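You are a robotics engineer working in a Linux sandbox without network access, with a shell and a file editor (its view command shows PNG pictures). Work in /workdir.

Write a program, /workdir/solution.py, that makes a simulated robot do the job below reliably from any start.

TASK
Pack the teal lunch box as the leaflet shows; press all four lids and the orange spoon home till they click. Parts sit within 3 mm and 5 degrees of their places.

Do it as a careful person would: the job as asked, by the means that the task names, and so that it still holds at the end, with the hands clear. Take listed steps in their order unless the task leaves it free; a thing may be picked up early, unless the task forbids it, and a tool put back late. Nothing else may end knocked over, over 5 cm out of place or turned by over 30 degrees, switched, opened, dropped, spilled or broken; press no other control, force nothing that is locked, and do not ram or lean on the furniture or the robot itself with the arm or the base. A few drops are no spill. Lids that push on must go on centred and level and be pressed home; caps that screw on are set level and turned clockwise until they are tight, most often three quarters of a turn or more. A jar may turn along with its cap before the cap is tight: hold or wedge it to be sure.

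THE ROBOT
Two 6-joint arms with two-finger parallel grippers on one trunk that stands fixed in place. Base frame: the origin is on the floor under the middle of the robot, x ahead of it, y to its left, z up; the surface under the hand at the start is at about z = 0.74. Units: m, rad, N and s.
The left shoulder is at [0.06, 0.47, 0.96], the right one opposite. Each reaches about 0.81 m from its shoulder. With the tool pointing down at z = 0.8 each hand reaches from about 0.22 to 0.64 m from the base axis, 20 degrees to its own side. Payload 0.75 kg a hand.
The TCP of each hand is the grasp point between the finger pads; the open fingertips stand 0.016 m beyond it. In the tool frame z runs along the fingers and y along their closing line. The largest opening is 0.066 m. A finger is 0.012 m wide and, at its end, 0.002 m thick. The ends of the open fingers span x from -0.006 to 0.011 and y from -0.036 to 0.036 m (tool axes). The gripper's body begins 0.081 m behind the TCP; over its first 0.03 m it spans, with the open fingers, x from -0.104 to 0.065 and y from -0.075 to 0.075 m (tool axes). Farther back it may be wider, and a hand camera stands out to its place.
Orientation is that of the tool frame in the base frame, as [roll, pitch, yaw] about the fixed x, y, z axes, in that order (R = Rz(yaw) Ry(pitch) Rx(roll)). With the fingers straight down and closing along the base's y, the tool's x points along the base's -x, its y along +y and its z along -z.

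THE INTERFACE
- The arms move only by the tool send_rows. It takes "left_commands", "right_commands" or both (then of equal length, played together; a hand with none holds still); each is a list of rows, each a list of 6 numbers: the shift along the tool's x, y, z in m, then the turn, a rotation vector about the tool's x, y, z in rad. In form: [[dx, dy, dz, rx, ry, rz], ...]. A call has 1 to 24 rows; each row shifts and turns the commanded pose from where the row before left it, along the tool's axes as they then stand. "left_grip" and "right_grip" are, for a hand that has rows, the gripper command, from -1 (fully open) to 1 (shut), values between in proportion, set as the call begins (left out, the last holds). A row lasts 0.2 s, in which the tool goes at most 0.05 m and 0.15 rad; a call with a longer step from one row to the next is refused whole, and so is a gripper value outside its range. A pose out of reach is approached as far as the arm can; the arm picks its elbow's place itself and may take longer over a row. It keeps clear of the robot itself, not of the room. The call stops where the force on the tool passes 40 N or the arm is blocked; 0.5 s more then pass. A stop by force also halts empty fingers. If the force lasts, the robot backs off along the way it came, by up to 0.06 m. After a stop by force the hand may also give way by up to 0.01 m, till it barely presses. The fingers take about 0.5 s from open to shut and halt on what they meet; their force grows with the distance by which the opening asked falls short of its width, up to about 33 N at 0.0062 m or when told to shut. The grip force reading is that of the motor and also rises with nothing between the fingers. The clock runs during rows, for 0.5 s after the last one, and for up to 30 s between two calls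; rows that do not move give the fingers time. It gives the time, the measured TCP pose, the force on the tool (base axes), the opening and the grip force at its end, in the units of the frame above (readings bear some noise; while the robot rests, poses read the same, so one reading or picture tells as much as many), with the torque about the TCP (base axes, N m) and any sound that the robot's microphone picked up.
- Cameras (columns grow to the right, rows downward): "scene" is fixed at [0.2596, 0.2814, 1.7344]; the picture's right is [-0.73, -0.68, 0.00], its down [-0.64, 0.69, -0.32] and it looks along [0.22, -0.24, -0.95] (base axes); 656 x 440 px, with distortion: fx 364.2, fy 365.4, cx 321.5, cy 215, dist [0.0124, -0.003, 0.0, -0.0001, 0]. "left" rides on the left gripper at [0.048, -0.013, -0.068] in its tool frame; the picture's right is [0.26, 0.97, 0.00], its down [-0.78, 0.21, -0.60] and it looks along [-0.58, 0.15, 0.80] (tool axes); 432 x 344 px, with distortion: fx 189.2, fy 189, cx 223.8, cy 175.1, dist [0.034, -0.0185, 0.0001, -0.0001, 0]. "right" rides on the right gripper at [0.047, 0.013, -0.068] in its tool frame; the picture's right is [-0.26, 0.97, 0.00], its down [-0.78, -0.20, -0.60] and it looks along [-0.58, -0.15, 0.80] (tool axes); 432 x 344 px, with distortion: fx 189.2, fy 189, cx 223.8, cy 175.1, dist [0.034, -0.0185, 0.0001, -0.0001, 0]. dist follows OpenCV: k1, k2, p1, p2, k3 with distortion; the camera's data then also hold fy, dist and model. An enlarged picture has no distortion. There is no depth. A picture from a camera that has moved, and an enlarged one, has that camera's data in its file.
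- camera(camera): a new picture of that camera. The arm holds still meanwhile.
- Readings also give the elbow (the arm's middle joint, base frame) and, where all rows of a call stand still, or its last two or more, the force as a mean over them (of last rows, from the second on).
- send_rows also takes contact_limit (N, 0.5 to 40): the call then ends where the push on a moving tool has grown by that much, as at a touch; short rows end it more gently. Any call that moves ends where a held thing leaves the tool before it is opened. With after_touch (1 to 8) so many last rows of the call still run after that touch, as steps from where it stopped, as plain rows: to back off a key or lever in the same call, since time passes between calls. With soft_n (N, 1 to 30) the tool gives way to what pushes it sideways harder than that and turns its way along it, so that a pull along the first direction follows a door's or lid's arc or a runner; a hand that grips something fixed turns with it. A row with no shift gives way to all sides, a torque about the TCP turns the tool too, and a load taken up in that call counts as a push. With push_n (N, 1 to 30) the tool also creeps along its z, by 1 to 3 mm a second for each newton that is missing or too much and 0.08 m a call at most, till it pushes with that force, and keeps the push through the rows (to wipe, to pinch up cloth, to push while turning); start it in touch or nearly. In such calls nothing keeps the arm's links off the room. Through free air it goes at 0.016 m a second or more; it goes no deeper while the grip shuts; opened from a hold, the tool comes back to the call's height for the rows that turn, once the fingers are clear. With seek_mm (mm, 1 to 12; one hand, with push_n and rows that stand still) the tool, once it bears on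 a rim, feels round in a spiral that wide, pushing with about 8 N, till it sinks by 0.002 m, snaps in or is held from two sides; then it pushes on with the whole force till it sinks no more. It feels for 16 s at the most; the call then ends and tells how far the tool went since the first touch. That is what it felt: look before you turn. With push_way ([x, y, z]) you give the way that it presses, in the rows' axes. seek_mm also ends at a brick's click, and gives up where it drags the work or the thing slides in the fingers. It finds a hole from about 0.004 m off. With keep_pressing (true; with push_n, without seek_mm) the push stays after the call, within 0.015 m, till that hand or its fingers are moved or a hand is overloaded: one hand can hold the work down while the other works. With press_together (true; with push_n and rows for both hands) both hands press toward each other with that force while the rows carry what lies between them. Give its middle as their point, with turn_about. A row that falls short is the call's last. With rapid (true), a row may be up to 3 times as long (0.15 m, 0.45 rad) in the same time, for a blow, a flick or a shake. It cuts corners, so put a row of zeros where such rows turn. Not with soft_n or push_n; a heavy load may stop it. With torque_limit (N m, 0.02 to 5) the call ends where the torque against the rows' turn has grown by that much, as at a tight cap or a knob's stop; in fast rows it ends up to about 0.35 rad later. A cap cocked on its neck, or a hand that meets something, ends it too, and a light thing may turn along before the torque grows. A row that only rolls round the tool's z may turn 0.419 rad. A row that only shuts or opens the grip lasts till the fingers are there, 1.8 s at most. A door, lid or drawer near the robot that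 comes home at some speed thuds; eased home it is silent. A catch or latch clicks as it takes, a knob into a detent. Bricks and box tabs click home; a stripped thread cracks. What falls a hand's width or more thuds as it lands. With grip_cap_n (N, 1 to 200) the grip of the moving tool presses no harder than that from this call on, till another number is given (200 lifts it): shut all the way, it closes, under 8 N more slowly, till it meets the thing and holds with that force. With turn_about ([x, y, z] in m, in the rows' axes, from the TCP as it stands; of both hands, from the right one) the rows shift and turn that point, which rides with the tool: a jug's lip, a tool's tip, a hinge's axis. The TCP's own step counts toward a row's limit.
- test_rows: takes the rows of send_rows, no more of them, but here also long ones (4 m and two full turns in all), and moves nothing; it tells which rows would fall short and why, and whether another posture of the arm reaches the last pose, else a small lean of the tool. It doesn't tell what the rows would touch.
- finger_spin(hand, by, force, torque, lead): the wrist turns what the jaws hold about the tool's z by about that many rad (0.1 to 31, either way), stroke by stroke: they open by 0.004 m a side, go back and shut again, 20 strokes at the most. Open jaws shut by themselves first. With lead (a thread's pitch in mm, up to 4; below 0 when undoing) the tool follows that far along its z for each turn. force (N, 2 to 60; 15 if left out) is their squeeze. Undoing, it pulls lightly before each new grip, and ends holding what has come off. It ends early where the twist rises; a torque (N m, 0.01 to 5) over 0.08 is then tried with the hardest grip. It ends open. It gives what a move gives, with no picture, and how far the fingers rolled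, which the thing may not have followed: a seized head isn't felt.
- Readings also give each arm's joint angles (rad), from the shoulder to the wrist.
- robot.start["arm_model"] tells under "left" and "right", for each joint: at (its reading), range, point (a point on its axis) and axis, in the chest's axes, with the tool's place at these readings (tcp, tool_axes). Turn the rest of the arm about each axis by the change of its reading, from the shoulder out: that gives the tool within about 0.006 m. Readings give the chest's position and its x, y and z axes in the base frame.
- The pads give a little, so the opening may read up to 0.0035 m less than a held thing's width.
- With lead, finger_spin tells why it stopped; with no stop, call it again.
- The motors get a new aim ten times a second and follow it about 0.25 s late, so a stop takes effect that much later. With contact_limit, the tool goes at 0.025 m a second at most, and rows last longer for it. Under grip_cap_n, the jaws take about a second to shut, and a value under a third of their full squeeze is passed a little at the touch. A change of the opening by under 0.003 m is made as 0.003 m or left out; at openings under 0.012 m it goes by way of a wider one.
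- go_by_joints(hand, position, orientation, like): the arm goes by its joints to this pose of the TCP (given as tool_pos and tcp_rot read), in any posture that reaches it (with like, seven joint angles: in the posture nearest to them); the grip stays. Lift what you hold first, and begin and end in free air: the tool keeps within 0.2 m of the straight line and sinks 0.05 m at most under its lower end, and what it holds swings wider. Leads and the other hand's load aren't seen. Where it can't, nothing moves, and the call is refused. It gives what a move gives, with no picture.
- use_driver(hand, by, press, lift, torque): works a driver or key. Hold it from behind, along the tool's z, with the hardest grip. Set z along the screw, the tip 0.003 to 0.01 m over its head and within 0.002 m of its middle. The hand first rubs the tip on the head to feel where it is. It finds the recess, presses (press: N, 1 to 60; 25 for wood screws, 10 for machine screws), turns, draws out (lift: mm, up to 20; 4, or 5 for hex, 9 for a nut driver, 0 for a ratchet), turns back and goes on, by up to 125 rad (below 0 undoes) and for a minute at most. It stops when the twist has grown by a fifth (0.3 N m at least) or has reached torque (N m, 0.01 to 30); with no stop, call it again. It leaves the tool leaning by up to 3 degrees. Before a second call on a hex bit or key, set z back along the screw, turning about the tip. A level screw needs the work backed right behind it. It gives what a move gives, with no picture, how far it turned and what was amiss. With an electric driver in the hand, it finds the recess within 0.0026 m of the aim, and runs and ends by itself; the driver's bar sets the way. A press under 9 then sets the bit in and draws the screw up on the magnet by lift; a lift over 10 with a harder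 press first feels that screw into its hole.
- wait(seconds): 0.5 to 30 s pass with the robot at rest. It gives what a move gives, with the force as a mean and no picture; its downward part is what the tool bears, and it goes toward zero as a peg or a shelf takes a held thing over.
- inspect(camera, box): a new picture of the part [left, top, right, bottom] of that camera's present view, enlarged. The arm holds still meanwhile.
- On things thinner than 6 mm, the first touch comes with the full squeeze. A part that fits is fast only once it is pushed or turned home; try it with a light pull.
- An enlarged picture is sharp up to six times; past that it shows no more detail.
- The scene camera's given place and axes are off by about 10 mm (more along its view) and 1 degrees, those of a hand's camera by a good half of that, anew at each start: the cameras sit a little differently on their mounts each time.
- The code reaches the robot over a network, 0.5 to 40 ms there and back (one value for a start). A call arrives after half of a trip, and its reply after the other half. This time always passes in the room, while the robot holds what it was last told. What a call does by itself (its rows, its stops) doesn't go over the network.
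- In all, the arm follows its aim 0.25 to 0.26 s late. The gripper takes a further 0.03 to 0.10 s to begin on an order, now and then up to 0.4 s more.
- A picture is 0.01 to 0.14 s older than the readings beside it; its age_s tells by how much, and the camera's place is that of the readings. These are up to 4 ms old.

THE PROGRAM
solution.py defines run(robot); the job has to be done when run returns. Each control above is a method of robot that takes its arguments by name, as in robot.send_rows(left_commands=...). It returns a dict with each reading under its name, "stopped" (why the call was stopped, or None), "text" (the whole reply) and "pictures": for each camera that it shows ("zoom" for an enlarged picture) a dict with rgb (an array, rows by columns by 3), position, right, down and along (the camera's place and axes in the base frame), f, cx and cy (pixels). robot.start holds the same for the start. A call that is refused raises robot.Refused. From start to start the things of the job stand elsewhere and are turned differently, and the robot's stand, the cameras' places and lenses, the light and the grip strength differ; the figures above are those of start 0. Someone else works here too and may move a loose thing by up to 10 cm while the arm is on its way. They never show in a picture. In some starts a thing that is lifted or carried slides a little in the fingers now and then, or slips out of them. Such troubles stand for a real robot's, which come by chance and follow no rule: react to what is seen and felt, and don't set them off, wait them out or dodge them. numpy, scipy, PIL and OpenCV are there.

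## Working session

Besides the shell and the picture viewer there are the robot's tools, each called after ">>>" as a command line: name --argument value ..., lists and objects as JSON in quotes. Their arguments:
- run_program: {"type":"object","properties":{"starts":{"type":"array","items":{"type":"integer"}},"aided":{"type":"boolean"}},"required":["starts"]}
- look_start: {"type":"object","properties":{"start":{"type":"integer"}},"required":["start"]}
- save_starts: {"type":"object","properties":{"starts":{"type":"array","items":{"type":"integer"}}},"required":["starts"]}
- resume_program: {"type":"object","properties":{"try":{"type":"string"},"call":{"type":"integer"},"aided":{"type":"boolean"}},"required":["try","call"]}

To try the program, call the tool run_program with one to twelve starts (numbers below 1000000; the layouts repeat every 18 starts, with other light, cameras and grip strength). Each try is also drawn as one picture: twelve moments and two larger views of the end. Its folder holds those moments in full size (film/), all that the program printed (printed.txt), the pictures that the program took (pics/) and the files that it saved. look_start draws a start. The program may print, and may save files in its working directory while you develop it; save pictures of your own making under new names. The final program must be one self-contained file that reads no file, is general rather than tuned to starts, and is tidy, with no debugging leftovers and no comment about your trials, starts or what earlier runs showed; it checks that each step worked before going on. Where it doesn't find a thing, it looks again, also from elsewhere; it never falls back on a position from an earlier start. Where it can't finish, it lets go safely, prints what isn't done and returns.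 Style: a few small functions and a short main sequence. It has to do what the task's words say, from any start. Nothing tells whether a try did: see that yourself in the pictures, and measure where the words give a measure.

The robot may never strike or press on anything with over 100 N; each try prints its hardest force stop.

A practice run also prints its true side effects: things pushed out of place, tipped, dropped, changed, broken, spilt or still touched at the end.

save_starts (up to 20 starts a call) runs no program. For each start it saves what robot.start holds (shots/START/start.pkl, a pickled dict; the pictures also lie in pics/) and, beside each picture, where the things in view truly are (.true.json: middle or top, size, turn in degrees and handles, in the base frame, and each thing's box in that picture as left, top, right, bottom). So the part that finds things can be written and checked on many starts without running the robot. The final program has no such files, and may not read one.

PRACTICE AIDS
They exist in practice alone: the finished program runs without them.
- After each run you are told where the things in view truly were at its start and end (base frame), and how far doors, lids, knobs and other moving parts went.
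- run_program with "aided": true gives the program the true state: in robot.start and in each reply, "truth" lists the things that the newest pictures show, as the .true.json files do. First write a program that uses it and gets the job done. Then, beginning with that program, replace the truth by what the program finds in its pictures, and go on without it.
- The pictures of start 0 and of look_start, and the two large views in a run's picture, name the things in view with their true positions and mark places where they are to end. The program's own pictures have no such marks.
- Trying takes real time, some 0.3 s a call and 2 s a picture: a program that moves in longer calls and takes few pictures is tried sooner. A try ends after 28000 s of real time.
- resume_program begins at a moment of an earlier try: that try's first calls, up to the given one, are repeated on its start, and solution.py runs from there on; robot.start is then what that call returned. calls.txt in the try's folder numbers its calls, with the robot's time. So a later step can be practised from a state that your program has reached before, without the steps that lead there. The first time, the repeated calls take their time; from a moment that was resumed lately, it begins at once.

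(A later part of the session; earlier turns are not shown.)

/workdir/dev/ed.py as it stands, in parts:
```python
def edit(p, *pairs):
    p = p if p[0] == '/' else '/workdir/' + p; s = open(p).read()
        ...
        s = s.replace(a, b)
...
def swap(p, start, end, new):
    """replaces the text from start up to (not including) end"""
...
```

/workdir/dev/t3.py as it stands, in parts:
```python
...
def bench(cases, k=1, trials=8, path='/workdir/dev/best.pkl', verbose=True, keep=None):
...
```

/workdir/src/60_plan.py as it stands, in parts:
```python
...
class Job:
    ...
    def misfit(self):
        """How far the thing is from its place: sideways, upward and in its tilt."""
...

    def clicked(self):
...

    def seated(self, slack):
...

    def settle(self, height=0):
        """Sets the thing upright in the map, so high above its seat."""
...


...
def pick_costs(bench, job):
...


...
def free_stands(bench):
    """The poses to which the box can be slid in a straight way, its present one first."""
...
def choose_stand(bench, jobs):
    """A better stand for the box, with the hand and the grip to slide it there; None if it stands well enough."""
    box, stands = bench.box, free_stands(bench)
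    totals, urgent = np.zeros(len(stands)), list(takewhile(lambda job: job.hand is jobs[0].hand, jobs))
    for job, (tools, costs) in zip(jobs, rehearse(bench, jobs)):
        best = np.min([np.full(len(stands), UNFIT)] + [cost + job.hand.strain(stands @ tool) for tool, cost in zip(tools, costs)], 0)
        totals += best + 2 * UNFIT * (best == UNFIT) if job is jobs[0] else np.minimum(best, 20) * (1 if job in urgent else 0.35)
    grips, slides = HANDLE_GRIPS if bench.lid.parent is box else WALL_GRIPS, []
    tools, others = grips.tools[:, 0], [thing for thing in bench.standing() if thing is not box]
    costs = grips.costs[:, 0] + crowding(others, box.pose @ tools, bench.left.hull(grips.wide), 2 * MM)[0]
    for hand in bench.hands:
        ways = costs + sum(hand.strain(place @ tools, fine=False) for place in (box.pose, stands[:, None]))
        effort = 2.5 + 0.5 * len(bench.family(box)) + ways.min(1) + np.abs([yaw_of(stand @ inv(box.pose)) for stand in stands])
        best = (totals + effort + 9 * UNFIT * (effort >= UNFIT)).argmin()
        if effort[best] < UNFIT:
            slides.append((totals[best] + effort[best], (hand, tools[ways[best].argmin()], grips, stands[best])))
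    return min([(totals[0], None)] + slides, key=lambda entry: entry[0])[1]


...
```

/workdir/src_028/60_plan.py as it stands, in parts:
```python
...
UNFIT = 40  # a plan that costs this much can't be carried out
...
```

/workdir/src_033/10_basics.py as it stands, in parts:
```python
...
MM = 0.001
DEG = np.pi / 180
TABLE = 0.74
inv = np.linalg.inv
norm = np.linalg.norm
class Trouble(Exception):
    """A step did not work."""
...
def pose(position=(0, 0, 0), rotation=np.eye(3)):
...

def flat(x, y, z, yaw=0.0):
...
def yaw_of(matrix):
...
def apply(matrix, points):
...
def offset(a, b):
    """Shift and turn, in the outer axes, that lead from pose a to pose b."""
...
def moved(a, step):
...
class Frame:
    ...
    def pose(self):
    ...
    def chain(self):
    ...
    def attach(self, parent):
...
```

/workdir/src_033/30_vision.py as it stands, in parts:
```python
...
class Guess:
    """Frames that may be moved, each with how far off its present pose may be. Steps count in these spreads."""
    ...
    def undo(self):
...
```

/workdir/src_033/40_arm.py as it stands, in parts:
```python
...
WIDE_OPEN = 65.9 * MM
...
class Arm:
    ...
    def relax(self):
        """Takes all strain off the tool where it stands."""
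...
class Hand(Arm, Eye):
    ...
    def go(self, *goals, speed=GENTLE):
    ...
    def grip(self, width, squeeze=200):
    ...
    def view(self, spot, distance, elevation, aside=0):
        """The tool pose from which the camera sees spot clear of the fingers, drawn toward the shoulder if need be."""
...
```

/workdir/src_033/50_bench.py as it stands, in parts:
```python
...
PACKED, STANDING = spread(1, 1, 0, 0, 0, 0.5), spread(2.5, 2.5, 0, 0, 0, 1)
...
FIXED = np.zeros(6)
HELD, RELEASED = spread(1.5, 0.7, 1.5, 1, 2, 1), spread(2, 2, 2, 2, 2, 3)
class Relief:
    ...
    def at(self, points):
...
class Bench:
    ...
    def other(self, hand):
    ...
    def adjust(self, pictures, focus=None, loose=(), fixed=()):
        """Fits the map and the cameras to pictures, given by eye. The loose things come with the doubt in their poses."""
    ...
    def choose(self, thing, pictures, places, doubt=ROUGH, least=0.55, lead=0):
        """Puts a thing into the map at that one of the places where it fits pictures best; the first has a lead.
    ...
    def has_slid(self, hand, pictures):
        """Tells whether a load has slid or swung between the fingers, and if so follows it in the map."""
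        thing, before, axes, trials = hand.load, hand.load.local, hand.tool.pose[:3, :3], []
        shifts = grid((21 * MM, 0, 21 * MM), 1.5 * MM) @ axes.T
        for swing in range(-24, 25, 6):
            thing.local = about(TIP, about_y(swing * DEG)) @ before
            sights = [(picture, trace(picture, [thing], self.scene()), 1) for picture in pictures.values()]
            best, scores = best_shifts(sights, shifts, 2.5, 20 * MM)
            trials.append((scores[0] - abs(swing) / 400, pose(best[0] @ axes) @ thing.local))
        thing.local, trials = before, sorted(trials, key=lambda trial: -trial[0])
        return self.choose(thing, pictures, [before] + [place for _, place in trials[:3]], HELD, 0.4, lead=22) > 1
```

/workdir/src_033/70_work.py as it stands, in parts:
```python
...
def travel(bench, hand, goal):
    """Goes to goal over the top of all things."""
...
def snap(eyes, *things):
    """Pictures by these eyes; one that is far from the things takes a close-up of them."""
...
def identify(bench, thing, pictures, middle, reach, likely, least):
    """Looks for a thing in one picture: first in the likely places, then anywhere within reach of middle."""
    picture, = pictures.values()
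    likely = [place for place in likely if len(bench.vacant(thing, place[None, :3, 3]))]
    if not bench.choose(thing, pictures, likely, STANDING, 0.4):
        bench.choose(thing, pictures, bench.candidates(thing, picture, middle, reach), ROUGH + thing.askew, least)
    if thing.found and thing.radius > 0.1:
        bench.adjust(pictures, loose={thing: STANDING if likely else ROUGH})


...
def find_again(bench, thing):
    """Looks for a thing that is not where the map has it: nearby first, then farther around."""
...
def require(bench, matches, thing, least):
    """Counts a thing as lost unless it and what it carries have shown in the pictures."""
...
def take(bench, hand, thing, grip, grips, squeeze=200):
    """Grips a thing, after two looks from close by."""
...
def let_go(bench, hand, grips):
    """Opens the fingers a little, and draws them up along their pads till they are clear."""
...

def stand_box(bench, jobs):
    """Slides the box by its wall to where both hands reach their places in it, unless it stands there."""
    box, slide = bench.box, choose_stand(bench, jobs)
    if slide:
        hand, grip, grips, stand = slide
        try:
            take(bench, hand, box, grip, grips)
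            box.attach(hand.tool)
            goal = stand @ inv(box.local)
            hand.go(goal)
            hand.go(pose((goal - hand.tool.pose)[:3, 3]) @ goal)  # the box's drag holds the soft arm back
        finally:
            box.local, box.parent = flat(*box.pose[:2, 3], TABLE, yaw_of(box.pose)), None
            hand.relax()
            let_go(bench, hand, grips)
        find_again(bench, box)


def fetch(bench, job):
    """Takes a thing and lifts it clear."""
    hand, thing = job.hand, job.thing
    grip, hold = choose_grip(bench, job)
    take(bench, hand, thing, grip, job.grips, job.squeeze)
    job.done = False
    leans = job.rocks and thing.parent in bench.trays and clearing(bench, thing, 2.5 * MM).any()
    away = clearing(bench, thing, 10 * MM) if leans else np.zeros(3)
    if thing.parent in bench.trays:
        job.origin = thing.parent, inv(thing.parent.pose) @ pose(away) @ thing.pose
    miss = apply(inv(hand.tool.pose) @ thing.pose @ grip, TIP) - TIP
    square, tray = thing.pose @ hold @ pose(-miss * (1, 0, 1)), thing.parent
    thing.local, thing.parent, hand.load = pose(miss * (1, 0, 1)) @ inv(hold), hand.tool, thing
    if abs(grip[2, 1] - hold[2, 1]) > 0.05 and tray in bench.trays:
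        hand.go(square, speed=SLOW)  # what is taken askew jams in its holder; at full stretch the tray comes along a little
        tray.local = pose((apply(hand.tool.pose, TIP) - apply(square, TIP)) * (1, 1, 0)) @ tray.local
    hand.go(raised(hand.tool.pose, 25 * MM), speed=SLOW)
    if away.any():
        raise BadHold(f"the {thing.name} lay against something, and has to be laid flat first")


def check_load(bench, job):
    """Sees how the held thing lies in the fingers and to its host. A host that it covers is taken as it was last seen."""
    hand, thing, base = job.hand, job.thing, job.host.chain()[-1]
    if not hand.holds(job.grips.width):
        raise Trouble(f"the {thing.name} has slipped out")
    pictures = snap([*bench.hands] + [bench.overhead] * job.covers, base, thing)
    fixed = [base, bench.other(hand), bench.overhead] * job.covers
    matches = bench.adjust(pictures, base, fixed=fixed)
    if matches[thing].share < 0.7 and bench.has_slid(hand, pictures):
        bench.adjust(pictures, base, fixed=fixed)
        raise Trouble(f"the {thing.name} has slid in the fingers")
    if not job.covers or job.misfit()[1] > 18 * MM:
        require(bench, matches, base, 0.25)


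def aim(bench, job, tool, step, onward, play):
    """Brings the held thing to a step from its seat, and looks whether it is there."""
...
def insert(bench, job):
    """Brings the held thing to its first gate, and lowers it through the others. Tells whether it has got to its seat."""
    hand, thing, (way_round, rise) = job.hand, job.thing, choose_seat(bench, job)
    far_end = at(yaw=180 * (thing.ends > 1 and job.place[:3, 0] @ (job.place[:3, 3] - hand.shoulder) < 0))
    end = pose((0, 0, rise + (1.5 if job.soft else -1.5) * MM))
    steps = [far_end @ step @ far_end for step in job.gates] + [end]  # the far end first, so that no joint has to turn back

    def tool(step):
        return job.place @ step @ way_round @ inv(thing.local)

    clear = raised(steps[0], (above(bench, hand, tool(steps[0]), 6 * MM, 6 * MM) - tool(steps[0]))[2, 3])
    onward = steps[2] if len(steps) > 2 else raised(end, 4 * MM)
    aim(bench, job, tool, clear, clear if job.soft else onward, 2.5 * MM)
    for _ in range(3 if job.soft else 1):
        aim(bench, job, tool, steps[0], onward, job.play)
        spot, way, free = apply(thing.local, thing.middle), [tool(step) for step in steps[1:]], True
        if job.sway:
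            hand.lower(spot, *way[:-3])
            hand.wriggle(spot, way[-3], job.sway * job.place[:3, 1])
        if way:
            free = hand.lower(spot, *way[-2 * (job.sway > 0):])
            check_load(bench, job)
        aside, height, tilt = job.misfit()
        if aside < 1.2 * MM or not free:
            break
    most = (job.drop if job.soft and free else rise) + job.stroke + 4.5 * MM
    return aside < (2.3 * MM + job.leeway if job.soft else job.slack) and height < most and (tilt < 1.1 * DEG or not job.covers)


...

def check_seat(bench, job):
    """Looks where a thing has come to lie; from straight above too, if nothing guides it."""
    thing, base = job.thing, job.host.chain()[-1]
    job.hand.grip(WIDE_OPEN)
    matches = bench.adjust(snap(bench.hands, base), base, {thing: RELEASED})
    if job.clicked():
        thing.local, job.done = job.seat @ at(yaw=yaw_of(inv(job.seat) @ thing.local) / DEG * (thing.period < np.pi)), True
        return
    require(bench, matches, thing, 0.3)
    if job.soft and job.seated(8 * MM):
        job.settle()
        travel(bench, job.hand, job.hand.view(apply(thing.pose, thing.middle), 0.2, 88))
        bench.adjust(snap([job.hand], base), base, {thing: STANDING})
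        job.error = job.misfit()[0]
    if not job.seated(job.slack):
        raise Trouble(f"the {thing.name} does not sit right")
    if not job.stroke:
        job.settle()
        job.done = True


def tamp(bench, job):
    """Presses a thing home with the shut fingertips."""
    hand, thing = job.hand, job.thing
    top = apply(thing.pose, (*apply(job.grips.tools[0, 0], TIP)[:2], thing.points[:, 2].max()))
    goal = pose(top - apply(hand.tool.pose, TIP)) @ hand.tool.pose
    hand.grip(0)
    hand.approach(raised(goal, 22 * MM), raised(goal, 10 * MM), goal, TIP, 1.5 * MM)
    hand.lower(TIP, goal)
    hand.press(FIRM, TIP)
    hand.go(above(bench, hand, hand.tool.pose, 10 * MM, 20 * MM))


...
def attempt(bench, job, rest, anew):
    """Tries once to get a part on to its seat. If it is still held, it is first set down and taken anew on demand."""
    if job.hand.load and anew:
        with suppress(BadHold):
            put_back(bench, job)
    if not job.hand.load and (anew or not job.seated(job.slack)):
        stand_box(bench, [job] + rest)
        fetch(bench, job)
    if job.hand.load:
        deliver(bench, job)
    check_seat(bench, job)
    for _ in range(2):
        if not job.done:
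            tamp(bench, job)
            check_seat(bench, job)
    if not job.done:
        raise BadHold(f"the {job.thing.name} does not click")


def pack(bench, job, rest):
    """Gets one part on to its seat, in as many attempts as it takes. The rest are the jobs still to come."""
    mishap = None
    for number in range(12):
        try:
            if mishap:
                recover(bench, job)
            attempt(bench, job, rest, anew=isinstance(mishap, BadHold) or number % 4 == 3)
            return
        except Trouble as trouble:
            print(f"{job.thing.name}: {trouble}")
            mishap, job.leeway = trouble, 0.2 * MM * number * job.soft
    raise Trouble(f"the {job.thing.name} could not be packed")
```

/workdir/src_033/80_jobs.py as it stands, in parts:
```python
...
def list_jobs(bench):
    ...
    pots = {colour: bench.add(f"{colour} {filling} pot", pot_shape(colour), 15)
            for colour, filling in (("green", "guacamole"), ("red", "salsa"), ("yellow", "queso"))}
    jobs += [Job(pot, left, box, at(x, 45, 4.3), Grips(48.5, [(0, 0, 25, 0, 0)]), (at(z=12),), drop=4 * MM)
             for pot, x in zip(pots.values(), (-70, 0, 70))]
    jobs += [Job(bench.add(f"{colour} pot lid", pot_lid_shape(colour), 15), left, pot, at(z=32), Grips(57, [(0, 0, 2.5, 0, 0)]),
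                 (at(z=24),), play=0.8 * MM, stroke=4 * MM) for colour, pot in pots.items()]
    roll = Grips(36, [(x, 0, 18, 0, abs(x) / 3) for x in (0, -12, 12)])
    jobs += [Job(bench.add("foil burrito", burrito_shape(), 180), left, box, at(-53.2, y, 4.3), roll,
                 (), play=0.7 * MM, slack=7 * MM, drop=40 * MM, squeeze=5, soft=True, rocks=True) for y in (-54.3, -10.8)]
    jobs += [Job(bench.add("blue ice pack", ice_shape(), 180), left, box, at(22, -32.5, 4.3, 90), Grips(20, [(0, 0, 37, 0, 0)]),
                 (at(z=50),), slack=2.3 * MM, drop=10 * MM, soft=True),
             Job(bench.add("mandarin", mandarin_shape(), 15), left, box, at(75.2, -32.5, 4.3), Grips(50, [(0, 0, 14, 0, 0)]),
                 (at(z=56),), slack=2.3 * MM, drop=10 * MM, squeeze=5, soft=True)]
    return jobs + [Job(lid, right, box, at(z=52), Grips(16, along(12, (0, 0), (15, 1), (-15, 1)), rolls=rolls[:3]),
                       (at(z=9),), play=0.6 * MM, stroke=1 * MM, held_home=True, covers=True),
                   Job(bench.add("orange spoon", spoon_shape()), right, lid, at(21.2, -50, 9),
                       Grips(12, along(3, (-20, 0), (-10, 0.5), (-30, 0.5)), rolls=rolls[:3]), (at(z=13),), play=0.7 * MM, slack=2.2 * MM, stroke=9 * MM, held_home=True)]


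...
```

```bash
cd /workdir; awk -F'[[ ]' '$2>=762 && $2<=845' runs/034_start71/log.txt | grep -v " look " | cut -c1-230; echo; awk -F'[[ ]' '$2>=728 && $2<=775' runs/034_start64/log.txt | grep -v " look " | cut -c1-230
```

```text
[763 1268 1659]     in hand [ 6.1  -0.25 28.68] [ 179.93  -12.52 -179.79]  in box [ 0.4  -2.18 62.41  0.22 -0.52 -0.26] true [ 0.89 -3.03 47.  ] yaw 0 tilt [1] map-true [-0.61  0.8   0.01]
[764 1274 1667]   swoop 1 [-1.63  0.05 -0.96  0.2  -0.41  0.24] dq [-5.43 -2.83  2.55]
[765 1278 1672]   swoop 1 [-0.15 -0.04 -0.55  0.13 -0.41 -0.11] dq [-5.86  4.09  5.31]
[768 1278 1675]     in hand [ 6.18 -0.23 28.67] [ 179.93  -12.53 -179.81]  in box [ 0.69 -1.46 58.87 -0.11 -0.6   0.06] true [-0.03 -1.   45.  ] yaw 0 tilt [1] map-true [ 0.58 -0.44 -1.53]
[770 1285 1686]   swoop 2 [ 0.01  0.71  1.18  0.85 -0.11 -0.39] dq [ 4.94 -3.79  4.8 ]
[771 1289 1692]   swoop 1 [-0.93  0.19  0.04  0.77  0.11 -0.35] dq [ 7.75 -4.21  3.45]
[772 1293 1698]   swoop 1 [-0.06 -0.72 -0.54  0.63  0.04 -0.44] dq [ 5.42 -3.98  4.42]
[773 1296 1703]   swoop 1 [-0.2   0.72 -0.58  0.87  0.07 -0.44] dq [ 7.8  -5.66  4.49]
[776 1296 1707]     in hand [ 6.1  -0.28 28.72] [ 179.94  -12.6  -179.66]  in box [-0.03  0.9  59.98  0.95  0.08 -0.52] true [-0.96  1.03 47.  ] yaw -1 tilt [2] map-true [ 0.95 -0.36 -2.42]
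[777 1299 1710]   lower True [ 1.2   1.22  3.79  0.29  0.08 -0.63]
[780 1299 1713]     in hand [ 6.02 -0.32 28.66] [-179.98  -12.49 -179.66]  in box [ 0.81  1.41 54.68  0.46  0.02 -0.72] true [ 1.07  1.96 41.  ] yaw -1 tilt [1] map-true [-0.26 -0.66 -1.72]
[790 1310 1739]   press [-0.24 -1.34 -1.8   1.69  3.23 -1.79] -0.2:2 -0.5:3 -0.9:10 -1.0:14 -1.0:16 -1.1:21 -1.2:26 -1.4:31 -1.6:35 -1.8:-2
[790 1310 1739] TROUBLE lunch box lid: the lunch box lid did not click
[793 1316 1748]   swoop travel r [-1.56 -1.29 -0.54 -0.31  0.14  0.22]
[793 1316 1748] deliver lunch box lid
[795 1316 1751] choose_seat lunch box lid
[795 1316 1751]   choose_seat -> (0, np.float64(0.0)) cpu 0.0
[797 1322 1760]   swoop travel r [-1.41 -4.41 -5.8  -1.13  0.36 -0.1 ]
[800 1322 1764]     in hand [ 6.22 -0.23 33.25] [ 179.91  -10.34 -179.82]  in box [-0.98 -4.6  81.27 -1.14 -1.18  0.89] true [-1.17 -4.96 66.  ] yaw 1 tilt [2] map-true [-0.09  0.63 -0.13]
[800 1322 1764] choose_seat lunch box lid
[800 1322 1764]   choose_seat -> (0, np.float64(0.0)) cpu 0.0
[802 1329 1775]   swoop 2 [-1.82 -0.34 -2.19  0.78 -0.06 -0.22] dq [  5.04 -10.     4.64]
[805 1329 1779]     in hand [ 6.24 -0.26 33.39] [ 179.86  -10.57 -179.7 ]  in box [-1.32 -1.09 61.95  0.8  -0.42 -0.23] true [-2.03 -0.93 46.  ] yaw 0 tilt [1] map-true [ 0.62 -0.35  0.55]
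[807 1336 1789]   swoop 2 [ 1.06 -0.2   0.68  0.39 -0.33  0.32] dq [-1.25 -0.54 -6.57]
[808 1339 1795]   swoop 1 [ 0.22 -0.4  -1.53  0.05 -0.14  0.34] dq [-1.02  4.9  -6.74]
[809 1343 1802]   swoop 1 [ 0.19 -0.25 -0.56  0.1  -0.17  0.42] dq [-0.96  5.17 -8.03]
[812 1343 1805]     in hand [ 6.25 -0.34 33.54] [ 179.87  -10.87 -179.54]  in box [ 0.19 -0.07 59.41  0.12  0.05  0.18] true [ 0.  0. 45.] yaw 0 tilt [1] map-true [ 0.2  -0.1  -0.99]
[813 1345 1808]   lower True [ 0.46 -0.02  2.15 -0.25  0.07  0.13]
[816 1345 1811]     in hand [ 6.27 -0.32 33.49] [ 179.92  -10.76 -179.51]  in box [ 0.12 -0.4  52.84 -0.12 -0.06  0.1 ] true [ 0.  0. 38.] yaw 0 tilt [0] map-true [ 0.11 -0.37 -0.56]
[823 1353 1829]    !! {'heard': 'snap'} ['heard: snap']
[824 1354 1833]   press [-0.27 -0.46 -1.7   1.41  1.94 -0.97] -0.2:4 -0.3:8 -0.3:12 -0.4:14 -0.5:19 -0.6:22 -1.6:26* -1.8:-4
[825 1356 1834]   grip r 19.4 -> 20.4 0.1
[828 1361 1838]   grip r 65.9 -> 66.1 0.0
[830 1361 1841] END lunch box lid [0. 0. 0.] done true [-0.  0. 37.] yaw 0 tilt [0] map-true [ 0.   0.  -0.4]
[830 1361 1841] choose_stand 
[830 1361 1841]   choose_stand -> (array([356.53,  15.  ]), 2, None) cpu 0.3
[830 1361 1841] fetch orange spoon
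[830 1361 1841] choose_grip orange spoon
[830 1361 1841]   choose_grip -> ('[-20.   0.   3.] [-0.  0. -0.]', '.] [-0.  0. -0.]') cpu 0.1
[831 1364 1843]   grip r 65.9 -> 66.1 0.0
[833 1370 1848]   swoop travel r [-1.35 -1.17 -2.26 -0.37  0.31  0.05]
[836 1376 1854]   swoop 2 [ 1.6   0.83 -0.06  0.82 -1.    0.36] dq [  3.57  -8.78 -10.01]
[838 1379 1858]   swoop 1 [-0.43 -0.35 -0.83  0.48 -0.61  0.21] dq [ 1.71 -2.72 -5.43]
[839 1381 1859]   grip r 23.0 -> 23.0 0.0
[840 1382 1860]   lower True [-0.97  0.17  0.52  0.2   0.04  0.34]
[841 1383 1862]   grip r 0.0 -> 10.9 33.0
[842 1386 1865] deliver orange spoon
[842 1386 1865] choose_seat orange spoon
[842 1386 1865]   choose_seat -> (0, np.float64(0.0)) cpu 0.0
[845 1393 1876]   swoop travel r [-2.26 -1.4  -1.09 -0.38  0.49  0.14]

[729 1219 1601]   swoop travel r [ 0.28 -1.27 -0.9  -0.22 -0.38  0.09]
[731 1219 1604]     in hand [25.38  0.5  11.75] [179.84  24.83  -0.38]  in box [ 20.31 -46.93  99.43   0.27  -0.36  -0.14] true [ 21.8  -46.55  74.  ] yaw -0 tilt [0] map-true [-1.29 -0.4   1.43]
[731 1219 1604] choose_seat orange spoon
[731 1219 1604]   choose_seat -> (0, np.float64(0.0)) cpu 0.0
[733 1225 1612]   swoop 2 [-0.85 -0.65 -0.52  0.91 -0.48 -0.03] dq [ -5.18 -10.28   8.57]
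[735 1225 1614]     in hand [25.07  0.52 11.68] [179.97  24.14  -0.56]  in box [ 19.86 -47.57  74.44  -0.63   1.52   0.06] true [ 22.36 -48.71  50.  ] yaw -0 tilt [2] map-true [-2.14  1.2   0.43]
[737 1233 1628]   swoop 2 [ 0.23  0.13 -0.66  0.57 -0.14  0.08] dq [ 3.41  1.99 -4.6 ]
[739 1233 1630]     in hand [25.13  0.53 11.68] [-179.88   24.26   -0.54]  in box [ 19.42 -49.15  73.5   -0.35   0.19  -0.26] true [ 21.94 -50.67  49.  ] yaw -0 tilt [1] map-true [-2.27  1.55  0.49]
[741 1236 1634]   lower True [ 2.02 -0.26  4.59 -0.11  0.06  0.17]
[743 1236 1636]     in hand [25.23  0.42 11.73] [-179.91   24.65   -0.11]  in box [ 17.67 -48.9   63.79  -0.06  -0.52  -0.6 ] true [ 19.01 -50.05  39.  ] yaw -0 tilt [0] map-true [-1.16  1.15  0.79]
[743 1236 1636] TROUBLE orange spoon: the orange spoon did not go down on to its seat
[744 1239 1641] deliver orange spoon
[744 1239 1641] choose_seat orange spoon
[744 1239 1641]   choose_seat -> (0, np.float64(0.0)) cpu 0.0
[746 1243 1647]   swoop travel r [ 1.43 -1.29 -0.94 -0.03 -0.1   0.23]
[748 1243 1650]     in hand [25.52  0.56 11.72] [-179.89   25.01   -0.16]  in box [ 19.66 -49.62 101.2   -0.11  -0.25  -0.33] true [ 20.2  -49.28  76.  ] yaw -0 tilt [1] map-true [-0.32 -0.33  1.2 ]
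[748 1243 1650] choose_seat orange spoon
[748 1243 1650]   choose_seat -> (0, np.float64(0.0)) cpu 0.0
[750 1250 1660]   swoop 2 [ 0.92  1.03 -0.1   0.77 -0.78  0.04] dq [-8.95 -1.47  4.97]
[752 1250 1662]     in hand [25.26  0.57 11.43] [-179.88   24.5    -0.29]  in box [ 17.78 -48.73  75.28  -0.45   1.44   0.17] true [ 19.01 -50.05  50.  ] yaw -0 tilt [2] map-true [-0.88  1.35  1.28]
[754 1256 1670]   swoop 2 [-0.45  0.46 -0.02  0.94 -0.09 -0.24] dq [ 4.1  -2.83  3.93]
[756 1256 1672]     in hand [25.28  0.52 11.58] [-179.82   24.56   -0.29]  in box [ 19.95 -49.94  73.86  -0.83   0.22  -0.6 ] true [ 20.97 -50.46  49.  ] yaw -1 tilt [1] map-true [-0.76  0.59  0.86]
[758 1259 1678]   lower True [ 0.76  0.64  4.5   0.07  0.08 -0.34]
[760 1259 1680]     in hand [25.2   0.34 11.74] [-179.98   24.65   -0.17]  in box [ 17.87 -49.1   63.77  -0.25  -0.12  -0.79] true [ 19.99 -50.25  39.  ] yaw -1 tilt [0] map-true [-1.9   1.17  0.77]
[765 1264 1693]    !! {'heard': 'snap'} ['heard: snap']
[766 1266 1695]   press [ 0.17 -0.44 -1.79  1.37  2.07 -0.98] -0.2:5 -0.4:8 -0.4:12 -0.5:15 -1.8:19* -1.9:-1
[767 1267 1697]   grip r 15.1 -> 16.0 0.0
[770 1273 1702]   grip r 65.9 -> 66.0 0.1
[772 1273 1705] END orange spoon [0. 0. 0.] done true [ 19.99 -50.25  38.  ] yaw -1 tilt [0] map-true [-0.05  1.04 -1.  ]
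[774 1278 1709]   swoop travel r [-0.88 -1.49  0.43  0.12 -0.21 -0.02]
[775 1278 1710] TROUBLE The lunch box is packed and closed.
[775 1278 1710] cpu 182.701986629
```

```bash
cd /workdir; for d in runs/028_* runs/034_*; do awk '/fetch lunch box lid/{f=1} /fetch orange/{f=0} f && /in hand/{l=$0} f && /press/{split(l,a,"in box"); print FILENAME, a[2], ($0 ~ /\*/ ? "click" : "NO")}' $d/log.txt; done | sed 's#runs/##; s#/log.txt##' | cut -c1-170
```

```text
028_start106  [-0.61  0.15 54.28 -0.9   0.02 -0.13] true [-1.  1. 38.] yaw 0 tilt [0] map-true [ 0.4  -0.64  0.88] click
028_start111  [-0.85  0.68 54.86 -0.37  0.55  0.28] true [-0.96  1.03 40.  ] yaw 1 tilt [0] map-true [ 0.24 -0.26 -0.54] click
028_start119  [ 0.26  0.61 53.35 -0.21  0.25  0.32] true [ 0.05  1.   38.  ] yaw 0 tilt [0] map-true [ 0.27 -0.34 -0.05] click
028_start20  [-0.34 -0.15 54.17  0.43  0.13  0.25] true [-1.    0.02 38.  ] yaw 1 tilt [1] map-true [ 0.69 -0.27  0.77] click
028_start21  [-0.26  0.58 53.68 -0.41  0.2   0.05] true [-0.98  0.19 38.  ] yaw 0 tilt [0] map-true [0.76 0.49 0.28] click
028_start23  [-3.32  0.53 56.78 -0.21  0.75 -0.28] true [-1.  2. 42.] yaw -1 tilt [1] map-true [-2.14 -1.42 -0.62] NO
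028_start23  [ 0.49  0.05 51.76 -0.57  0.24  0.13] true [ 0.  0. 38.] yaw 0 tilt [0] map-true [ 0.54  0.19 -1.64] click
028_start28  [ 0.02  0.39 52.63  0.    0.21  0.06] true [ 0.  0. 38.] yaw 0 tilt [0] map-true [ 0.07  0.39 -0.77] click
028_start31  [ 0.05 -0.1  53.7  -0.55  0.17  0.01] true [-1.    0.09 38.  ] yaw 0 tilt [0] map-true [ 1.09 -0.05  0.3 ] click
028_start37  [ 0.57 -0.28 53.59 -0.31  0.13  0.06] true [-1.   -0.09 38.  ] yaw 1 tilt [0] map-true [ 1.6  -0.11  0.19] click
034_start54  [ 0.11  0.18 53.31 -0.08  0.06  0.21] true [-0.03  1.   39.  ] yaw 0 tilt [1] map-true [ 0.16 -0.8  -1.09] click
034_start56  [-0.02 -0.27 53.04 -0.31  0.34  0.03] true [-0.14 -0.99 38.  ] yaw 0 tilt [0] map-true [ 0.2   0.79 -0.36] click
034_start57  [ 0.35 -0.21 53.34 -0.84  0.6   0.25] true [-0. -0. 38.] yaw 0 tilt [0] map-true [ 0.49 -0.01 -0.06] click
034_start58  [-0.09 -0.04 54.09 -0.37  0.68  0.04] true [-1.    0.05 39.  ] yaw 0 tilt [1] map-true [ 1.07 -0.   -0.31] click
034_start59  [-0.28  0.03 53.61 -0.52  0.75 -0.12] true [ 1.02 -0.98 40.  ] yaw 0 tilt [0] map-true [-1.12  1.13 -1.79] click
034_start61  [ 0.31  1.13 54.45  0.56 -0.28  0.12] true [ 0. -0. 39.] yaw 0 tilt [1] map-true [0.24 0.99 0.05] click
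034_start62  [-0.49 -0.09 53.79 -0.08  0.59  0.22] true [-1.    0.05 38.  ] yaw 0 tilt [1] map-true [ 0.64 -0.12  0.39] click
034_start64  [-0.01 -0.88 52.77  0.12 -0.15 -0.01] true [-0.21 -0.98 38.  ] yaw -0 tilt [0] map-true [ 0.16  0.07 -0.63] click
034_start67  [ 1.32  0.27 52.46 -0.59 -0.01 -0.  ] true [-1.   -0.03 38.  ] yaw -1 tilt [0] map-true [ 2.31  0.44 -0.94] click
034_start71  [ 0.81  1.41 54.68  0.46  0.02 -0.72] true [ 1.07  1.96 41.  ] yaw -1 tilt [1] map-true [-0.26 -0.66 -1.72] NO
034_start71  [ 0.12 -0.4  52.84 -0.12 -0.06  0.1 ] true [ 0.  0. 38.] yaw 0 tilt [0] map-true [ 0.11 -0.37 -0.56] click
```

```bash
cd /workdir; ./p <<'EOF'
from ed import *
W='/workdir/src/70_work.py'; B='/workdir/src/50_bench.py'; P='/workdir/src/60_plan.py'; J='/workdir/src/80_jobs.py'
edit(B, '''        thing.local, trials = before, sorted(trials, key=lambda trial: -trial[0])
        return self.choose(thing, pictures, [before] + [place for _, place in trials[:3]], HELD, 0.4, lead=22) > 1
''', '''        thing.local, trials = before, sorted(trials, key=lambda trial: -trial[0])
        guess = Guess(dict.fromkeys([thing] + [eye.tool for eye in pictures], FIXED))
        slid = self.choose(thing, pictures, [before] + [place for _, place in trials[:3]], HELD, 0.4, lead=22) > 1
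        if slid and norm(apply(thing.local, thing.points) - apply(before, thing.points), axis=1).max() > 3.5 * MM:
            return True
        guess.undo()
        return False
''')
edit(W, '''    if not bench.choose(thing, pictures, likely, STANDING, 0.4):
''', '''    if not bench.choose(thing, pictures, likely, STANDING, 0.4, lead=10 * (thing.ends > 1)):
''', '''    """Sees how the held thing lies in the fingers and to its host. A host that it covers is taken as it was last seen."""
''', '''    """Sees how the held thing lies in the fingers and to its host.

    What shows badly is taken as it was last seen: a host that is covered, and glossy food that mirrors the box's walls.
    """
''', '''    fixed = [base, bench.other(hand), bench.overhead] * job.covers
    matches = bench.adjust(pictures, base, fixed=fixed)
    if matches[thing].share < 0.7 and bench.has_slid(hand, pictures):
        bench.adjust(pictures, base, fixed=fixed)
''', '''    fixed = [base, bench.other(hand), bench.overhead] * job.covers
    matches = bench.adjust(pictures, base, fixed=fixed + [thing] * (job.soft and base is bench.box and job.misfit()[1] < 42 * MM))
    if matches[thing].share < 0.7 and bench.has_slid(hand, pictures):
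        bench.adjust(pictures, base, fixed=fixed)
''', '''    for _ in range(3 if job.soft else 1):
        aim(''', '''    for good in (1.2, 1.7, 0) if job.soft else (0,):
        aim(''', "if aside < 1.2 * MM or not free:", "if aside < good * MM or not free:",
'''    return aside < (2.3 * MM + job.leeway if job.soft else job.slack) and height < most and (tilt < 1.1 * DEG or not job.covers)
''', '''    return aside < job.slack + job.leeway and height < most and (tilt < 1.1 * DEG or not job.covers)
''')
swap(W, 'def stand_box(', 'def fetch(', '''def slide_box(bench, hand, grip, grips, stand):
    """Slides the box over the table, and looks where it has ended."""
    box = bench.box
    try:
        take(bench, hand, box, grip, grips)
        way = [moved(box.pose, share * offset(box.pose, stand)) for share in (0.35, 0.7, 1)]
        box.attach(hand.tool)
        *stops, goal = way @ inv(box.local)
        hand.go(*stops, goal)
        hand.go(pose((goal - hand.tool.pose)[:3, 3]) @ goal)  # the box's drag holds the soft arm back
    finally:
        box.local, box.parent = flat(*box.pose[:2, 3], TABLE, yaw_of(box.pose)), None
        hand.relax()
        let_go(bench, hand, grips)
    find_again(bench, box)


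def stand_box(bench, jobs):
    """Brings the box to where both hands reach their places in it, unless it stands there."""
    for _ in range(3):
        slide = choose_stand(bench, jobs)
        if not slide:
            break
        slide_box(bench, *slide)


''')
swap(W, 'def check_seat(', 'def tamp(', '''def may_stay(bench, job):
    """Whether a thing is on its seat, or else is food that lies close to it where no finger gets at it."""
    return job.seated(job.slack) or job.soft and job.seated(9 * MM) and pick_costs(bench, job)[0].min() > UNFIT / 2


def check_seat(bench, job):
    """Looks where a thing has come to lie. If nothing guides it, a look from straight above decides between that and the map."""
    thing, base, expected = job.thing, job.host.chain()[-1], job.thing.local
    job.hand.grip(WIDE_OPEN)
    matches = bench.adjust(snap(bench.hands, base), base, {thing: RELEASED})
    if job.clicked():
        thing.local, job.done = job.seat @ at(yaw=yaw_of(inv(job.seat) @ thing.local) / DEG * (thing.period < np.pi)), True
        return
    require(bench, matches, thing, 0.3)
    if job.soft and job.seated(9 * MM):
        job.settle()
        seen = thing.local
        travel(bench, job.hand, job.hand.view(apply(thing.pose, thing.middle), 0.2, 88))
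        bench.adjust(snap([job.hand], base), base, {thing: STANDING})
        thing.local = flat(*np.median([expected, seen, thing.local], axis=0)[:3, 3], yaw_of(thing.local))
        job.error = job.misfit()[0]
    if not may_stay(bench, job):
        raise Trouble(f"the {thing.name} does not sit right")
    if not job.stroke:
        job.settle()
        job.done = True


''')
edit(W, "if not job.hand.load and (anew or not job.seated(job.slack)):", "if not job.hand.load and (anew or not may_stay(bench, job)):")
edit(J, "play=0.7 * MM, slack=7 * MM, drop=40 * MM", "play=0.7 * MM, slack=2.3 * MM, drop=40 * MM")
edit(P, '''        totals += best + 2 * UNFIT * (best == UNFIT) if job is jobs[0] else np.minimum(best, 20) * (1 if job in urgent else 0.35)
''', '''        if job is jobs[0]:  # if no stand serves it, the box is brought to where it has room to turn
            totals += best + (best == UNFIT) * (2 * UNFIT + 0.3 * np.abs(stands[:, 1, 3] - midway) / MM)
        else:
            totals += np.minimum(best, 20) * (1 if job in urgent else 0.35)
''', '''    box, stands = bench.box, free_stands(bench)
''', '''    box, stands = bench.box, free_stands(bench)
    board, tray = (apply(tray.pose, tray.points)[:, 1] for tray in bench.trays)
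    midway = (board.min() + tray.max()) / 2
''')
EOF
grep -n "expected" src/70_work.py; ./mk dev/none.py
```

```text
297:    thing, base, expected = job.thing, job.host.chain()[-1], job.thing.local
309:        thing.local = flat(*np.median([expected, seen, thing.local], axis=0)[:3, 3], yaw_of(thing.local))
```

```bash
cd /workdir; ./p <<'EOF'
from ed import *
edit('/workdir/src/70_work.py', "trouble, 0.2 * MM * number * job.soft", "trouble, 0.2 * MM * number")
edit('/workdir/src/80_jobs.py', "play=0.6 * MM, stroke=1 * MM", "play=0.6 * MM, slack=1.6 * MM, stroke=1 * MM")
EOF
awk -F'[[ ]' '$2>=685 && $2<=802' runs/034_start62/log.txt | grep -v " look " | cut -c1-230 | head -56
```

```text
[685 1169 1496]   lower True [-0.69 -0.12 -0.69  0.03 -0.38  0.3 ]
[686 1172 1498]   grip l 0.0 -> 46.6 4.7
[687 1174 1501] deliver mandarin
[687 1174 1501] choose_seat mandarin
[687 1174 1501]   choose_seat -> (-15, np.float64(7.7)) cpu 0.0
[689 1180 1508]   swoop travel l [-4.26  0.95 -4.89  0.31  0.51 -0.06]
[691 1180 1513]     in hand [ 6.42  0.8  29.51] [179.45 -11.77 179.99]  in box [ 73.32 -35.94  85.81  -1.22  -0.01 -16.04] true [ 73.17 -36.88  75.  ] yaw -1 tilt [1] map-true [0.2  1.33 0.41]
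[691 1180 1513] choose_seat mandarin
[691 1180 1513]   choose_seat -> (-30, np.float64(5.8)) cpu 0.0
[693 1189 1521]   swoop 2 [-0.38  1.67  0.16  0.21  0.27 -0.17] dq [ 2.3   6.13 -5.06]
[695 1189 1525]     in hand [ 6.5   0.34 29.3 ] [179.73 -10.18 179.98]  in box [ 73.94 -33.82  60.55  -0.22  -1.57 -30.16] true [ 74.33 -33.94  50.  ] yaw -15 tilt [1] map-true [-0.85  0.32  0.14]
[698 1199 1536]   swoop 3 [ 0.54 -0.31 -0.23 -2.82 -2.12  0.44] dq [ -4.01 -11.27   9.05]
[700 1199 1539]     in hand [ 6.29  0.37 29.37] [179.72  -9.62 179.96]  in box [ 76.58 -31.36  59.86   2.47  -2.89 -29.45] true [ 75.43 -31.99  49.  ] yaw -15 tilt [3] map-true [0.06 0.1  0.42]
[705 1205 1546]   lower True [ 0.13 -0.36 -0.49 -0.48  0.08  0.45]
[707 1205 1549]     in hand [ 5.4   0.56 30.17] [179.68 -10.45 179.95]  in box [ 77.25 -33.55  10.51  -0.11   0.21 -29.52] true [ 76.38 -33.04   0.  ] yaw -15 tilt [3] map-true [ 0.95 -0.49  0.11]
[709 1214 1558]   swoop 2 [ 0.98 -1.05 -0.53 -2.65 -2.26 -0.4 ] dq [-6.24 -3.65 -3.25]
[710 1218 1562]   swoop 1 [-0.17 -0.17  0.77 -2.73 -2.35 -0.68] dq [-5.84 -7.28 -8.14]
[712 1218 1565]     in hand [ 5.99  0.56 29.4 ] [179.73  -8.88 179.92]  in box [ 75.   -31.3   61.75   2.71  -3.79 -30.64] true [ 73.43 -31.89  51.  ] yaw -16 tilt [4] map-true [0.17 0.08 0.29]
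[714 1226 1578]   swoop 2 [-0.93  0.15  0.55 -2.44 -1.93 -0.17] dq [-5.22  1.17  2.26]
[716 1226 1581]     in hand [ 6.11  0.44 29.36] [179.82  -9.08 179.91]  in box [ 75.77 -32.45  60.97   2.49  -1.87 -30.09] true [ 75.32 -33.99  50.  ] yaw -15 tilt [4] map-true [-0.33  0.93  0.54]
[721 1234 1592]   lower True [-1.41  0.66 -1.23  0.64 -0.27 -0.09]
[723 1234 1595]     in hand [ 4.95  0.75 30.57] [179.75  -9.56 179.89]  in box [ 75.85 -34.61  10.1   -0.3    0.93 -30.09] true [ 74.27 -34.94   0.  ] yaw -15 tilt [4] map-true [ 1.89  0.34 -0.3 ]
[727 1246 1615]   swoop 4 [ 0.38 -1.32 -0.87 -3.03 -1.75 -0.1 ] dq [ 6.21 -6.69 -6.42]
[728 1250 1620]   swoop 1 [ 0.99  1.16  0.03 -2.93 -2.03 -0.02] dq [  0.97 -12.01  -5.  ]
[730 1255 1629]   swoop 2 [ 0.53 -1.37  0.7  -3.12 -2.04 -0.15] dq [ 2.65 -9.63 -5.12]
[732 1262 1639]   swoop 2 [ 1.66 -2.49  0.39 -3.06 -1.97 -0.17] dq [ 2.62 -2.69 -5.16]
[734 1262 1643]     in hand [ 5.69  0.58 29.55] [179.93  -8.11 179.84]  in box [ 77.03 -29.86  61.28   2.88  -3.87 -30.08] true [ 75.48 -30.99  51.  ] yaw -15 tilt [4] map-true [ 0.12  0.56 -0.18]
[736 1270 1657]   swoop 2 [ 1.08  0.45 -0.72 -2.57 -2.22  0.09] dq [-8.38 -8.12  4.99]
[738 1270 1660]     in hand [ 5.78  0.58 29.45] [179.86  -8.07 179.83]  in box [ 75.48 -30.59  59.53   2.57  -2.1  -29.9 ] true [ 74.43 -31.94  49.  ] yaw -15 tilt [4] map-true [0.19 0.73 0.1 ]
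[743 1277 1670]   lower True [-0.12 -0.42  0.48  0.26 -0.1  -0.01]
[745 1277 1672]     in hand [ 4.67  0.64 30.46] [179.93  -8.63 179.85]  in box [ 77.38 -34.04  11.53  -0.38   0.91 -30.05] true [ 76.38 -33.04   2.  ] yaw -15 tilt [5] map-true [ 1.32 -0.96 -0.88]
[745 1277 1673] TROUBLE mandarin: the mandarin did not go down on to its seat
[746 1280 1678] deliver mandarin
[746 1280 1678] choose_seat mandarin
[746 1280 1678]   choose_seat -> (-30, np.float64(6.0)) cpu 0.0
[748 1285 1684]   swoop travel l [-1.62  1.07 -4.36  0.05  0.02 -0.15]
[750 1285 1687]     in hand [ 5.22  0.8  29.91] [179.92  -7.35 179.83]  in box [ 71.61 -32.88  86.26   0.03  -1.07 -30.14] true [ 71.38 -32.78  76.  ] yaw -15 tilt [4] map-true [-0.1  -0.02 -0.14]
[750 1285 1687] choose_seat mandarin
[750 1285 1687]   choose_seat -> (-30, np.float64(6.4)) cpu 0.0
[752 1293 1699]   swoop 2 [ 2.07 -1.67  0.94 -0.56 -0.69  0.18] dq [ -4.76 -15.66   3.58]
[754 1300 1709]   swoop 2 [-0.42  0.77 -0.81  0.25 -0.15  0.11] dq [-5.43 -1.32  5.32]
[756 1300 1712]     in hand [ 5.5   0.54 29.62] [-179.99   -7.36  179.82]  in box [ 74.6  -32.55  59.88   0.27   0.24 -29.85] true [ 75.38 -32.99  49.  ] yaw -15 tilt [5] map-true [-0.73  0.34  0.48]
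[758 1307 1723]   swoop 2 [ 0.99 -2.88 -0.62 -3.08 -1.85 -0.28] dq [ 4.08 -6.   -7.03]
[759 1311 1729]   swoop 1 [ 0.19  0.23 -0.71 -3.05 -1.61  0.02] dq [  8.   -11.69  -7.  ]
[761 1311 1732]     in hand [ 5.62  0.44 29.68] [-179.96   -7.91  179.81]  in box [ 76.14 -31.99  59.36   2.39  -2.25 -29.9 ] true [ 75.38 -32.99  49.  ] yaw -15 tilt [4] map-true [-0.12  0.45 -0.07]
[766 1317 1742]   lower True [-0.4  -0.79  0.05  0.11 -0.15 -0.07]
[768 1317 1744]     in hand [ 4.6   0.62 30.43] [179.99  -8.48 179.83]  in box [ 77.76 -33.98  11.9   -0.19   0.47 -30.14] true [ 76.38 -33.04   2.  ] yaw -15 tilt [5] map-true [ 1.55 -0.91 -0.5 ]
[771 1328 1761]   swoop 3 [ 1.27 -1.58 -0.   -2.89 -2.18 -0.32] dq [-3.06 -7.38 -4.45]
[772 1332 1766]   swoop 1 [-0.04 -0.09  0.5  -2.85 -2.23 -0.49] dq [ -3.59 -11.79  -6.89]
[774 1332 1769]     in hand [ 5.48  0.56 29.68] [179.97  -7.59 179.79]  in box [ 74.17 -31.25  61.29   3.05  -2.94 -30.37] true [ 73.38 -32.89  51.  ] yaw -16 tilt [4] map-true [-0.37  0.94 -0.16]
[777 1341 1785]   swoop 3 [ 1.   -1.39 -0.1  -2.94 -1.91 -0.15] dq [ 1.47 -6.48 -4.44]
[778 1345 1792]   swoop 1 [-0.11 -0.73  0.3  -2.72 -1.92 -0.44] dq [-0.89 -3.15 -6.55]
[780 1345 1795]     in hand [ 5.49  0.47 29.69] [-179.98   -7.5   179.77]  in box [ 76.65 -31.88  60.59   2.4   -2.46 -30.4 ] true [ 76.38 -33.04  50.  ] yaw -16 tilt [4] map-true [-0.68  0.63  0.16]
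[785 1352 1807]   lower True [-0.15 -0.65  1.21 -0.26 -0.07 -0.33]
[787 1352 1810]     in hand [ 4.39  0.72 30.65] [179.94  -8.06 179.79]  in box [ 77.64 -33.81  12.67  -0.29   0.18 -30.39] true [ 76.38 -33.04   3.  ] yaw -16 tilt [5] map-true [ 1.34 -0.69 -0.73]
[788 1358 1820]   swoop 1 [-0.79 -0.27  0.37 -2.4  -1.14 -0.21] dq [ 7.16 15.71 -6.11]
```

```bash
cd /workdir; ./mk dev/none.py; grep -E "TROUBLE.*(left the too|slipped|slid in|not where)" runs/0{19,2[0-9],3[0-9]}_*/log.txt | sed -E 's#runs/##; s#/log.txt:\[([0-9]+) [0-9]+ [0-9]+\] TROUBLE# \1#; s/the (left|right) arm (was stopped|fell short): (stopped in row [0-9]+ \((left|right) hand\): )?//; s/; the commanded.*//' | cut -c1-130 | awk '{k=$1" "$3$4$5$6$7$8$9$10; if(!(k in s)){print; s[k]=1}}' | head -70
```

```text
019_start13 743 blue ice pack: the blue ice pack is not where it was
019_start14 621 foil burrito: the foil burrito is not where it was
019_start2 71 long divider: the teal lunch box is not where it was
019_start3 648 yellow pot lid: the held thing left the tool
019_start4 731 blue ice pack: the held thing left the tool
020_start3 55 long divider: the held thing left the tool
021_start0 155 green guacamole pot: the green guacamole pot is not where it was
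021_start17 161 short divider: the short divider has slid in the fingers
021_start6 274 yellow queso pot: the held thing left the tool
021_start6 857 orange spoon: the orange spoon is not where it was
021_start8 616 foil burrito: the foil burrito has slid in the fingers
024_start9 104 the held thing left the tool
025_start0 694 lunch box lid: the held thing left the tool
025_start13 144 short divider: the short divider is not where it was
025_start13 280 yellow queso pot: the yellow queso pot is not where it was
025_start2 28 long divider: the teal lunch box is not where it was
025_start8 364 red pot lid: the red pot lid is not where it was
025_start8 544 foil burrito: the held thing left the tool
026_start106 218 short divider: the short divider is not where it was
026_start114 26 long divider: the teal lunch box is not where it was
026_start114 354 green pot lid: the green pot lid has slid in the fingers
026_start117 832 lunch box lid: the lunch box lid has slid in the fingers
026_start119 508 foil burrito: the held thing left the tool
026_start120 620 foil burrito: the held thing left the tool
026_start123 445 yellow pot lid: the yellow pot lid is not where it was
028_start106 409 yellow queso pot: the held thing left the tool
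028_start18 309 yellow queso pot: the yellow queso pot is not where it was
028_start34 250 short divider: the teal lunch box is not where it was
028_start34 319 short divider: the held thing left the tool
028_start40 219 short divider: the tray is not where it was
033_start34 44 long divider: the teal lunch box is not where it was
034_start55 485 foil burrito: the held thing left the tool
034_start58 558 foil burrito: the foil burrito has slid in the fingers
034_start71 468 foil burrito: the foil burrito has slid in the fingers
```

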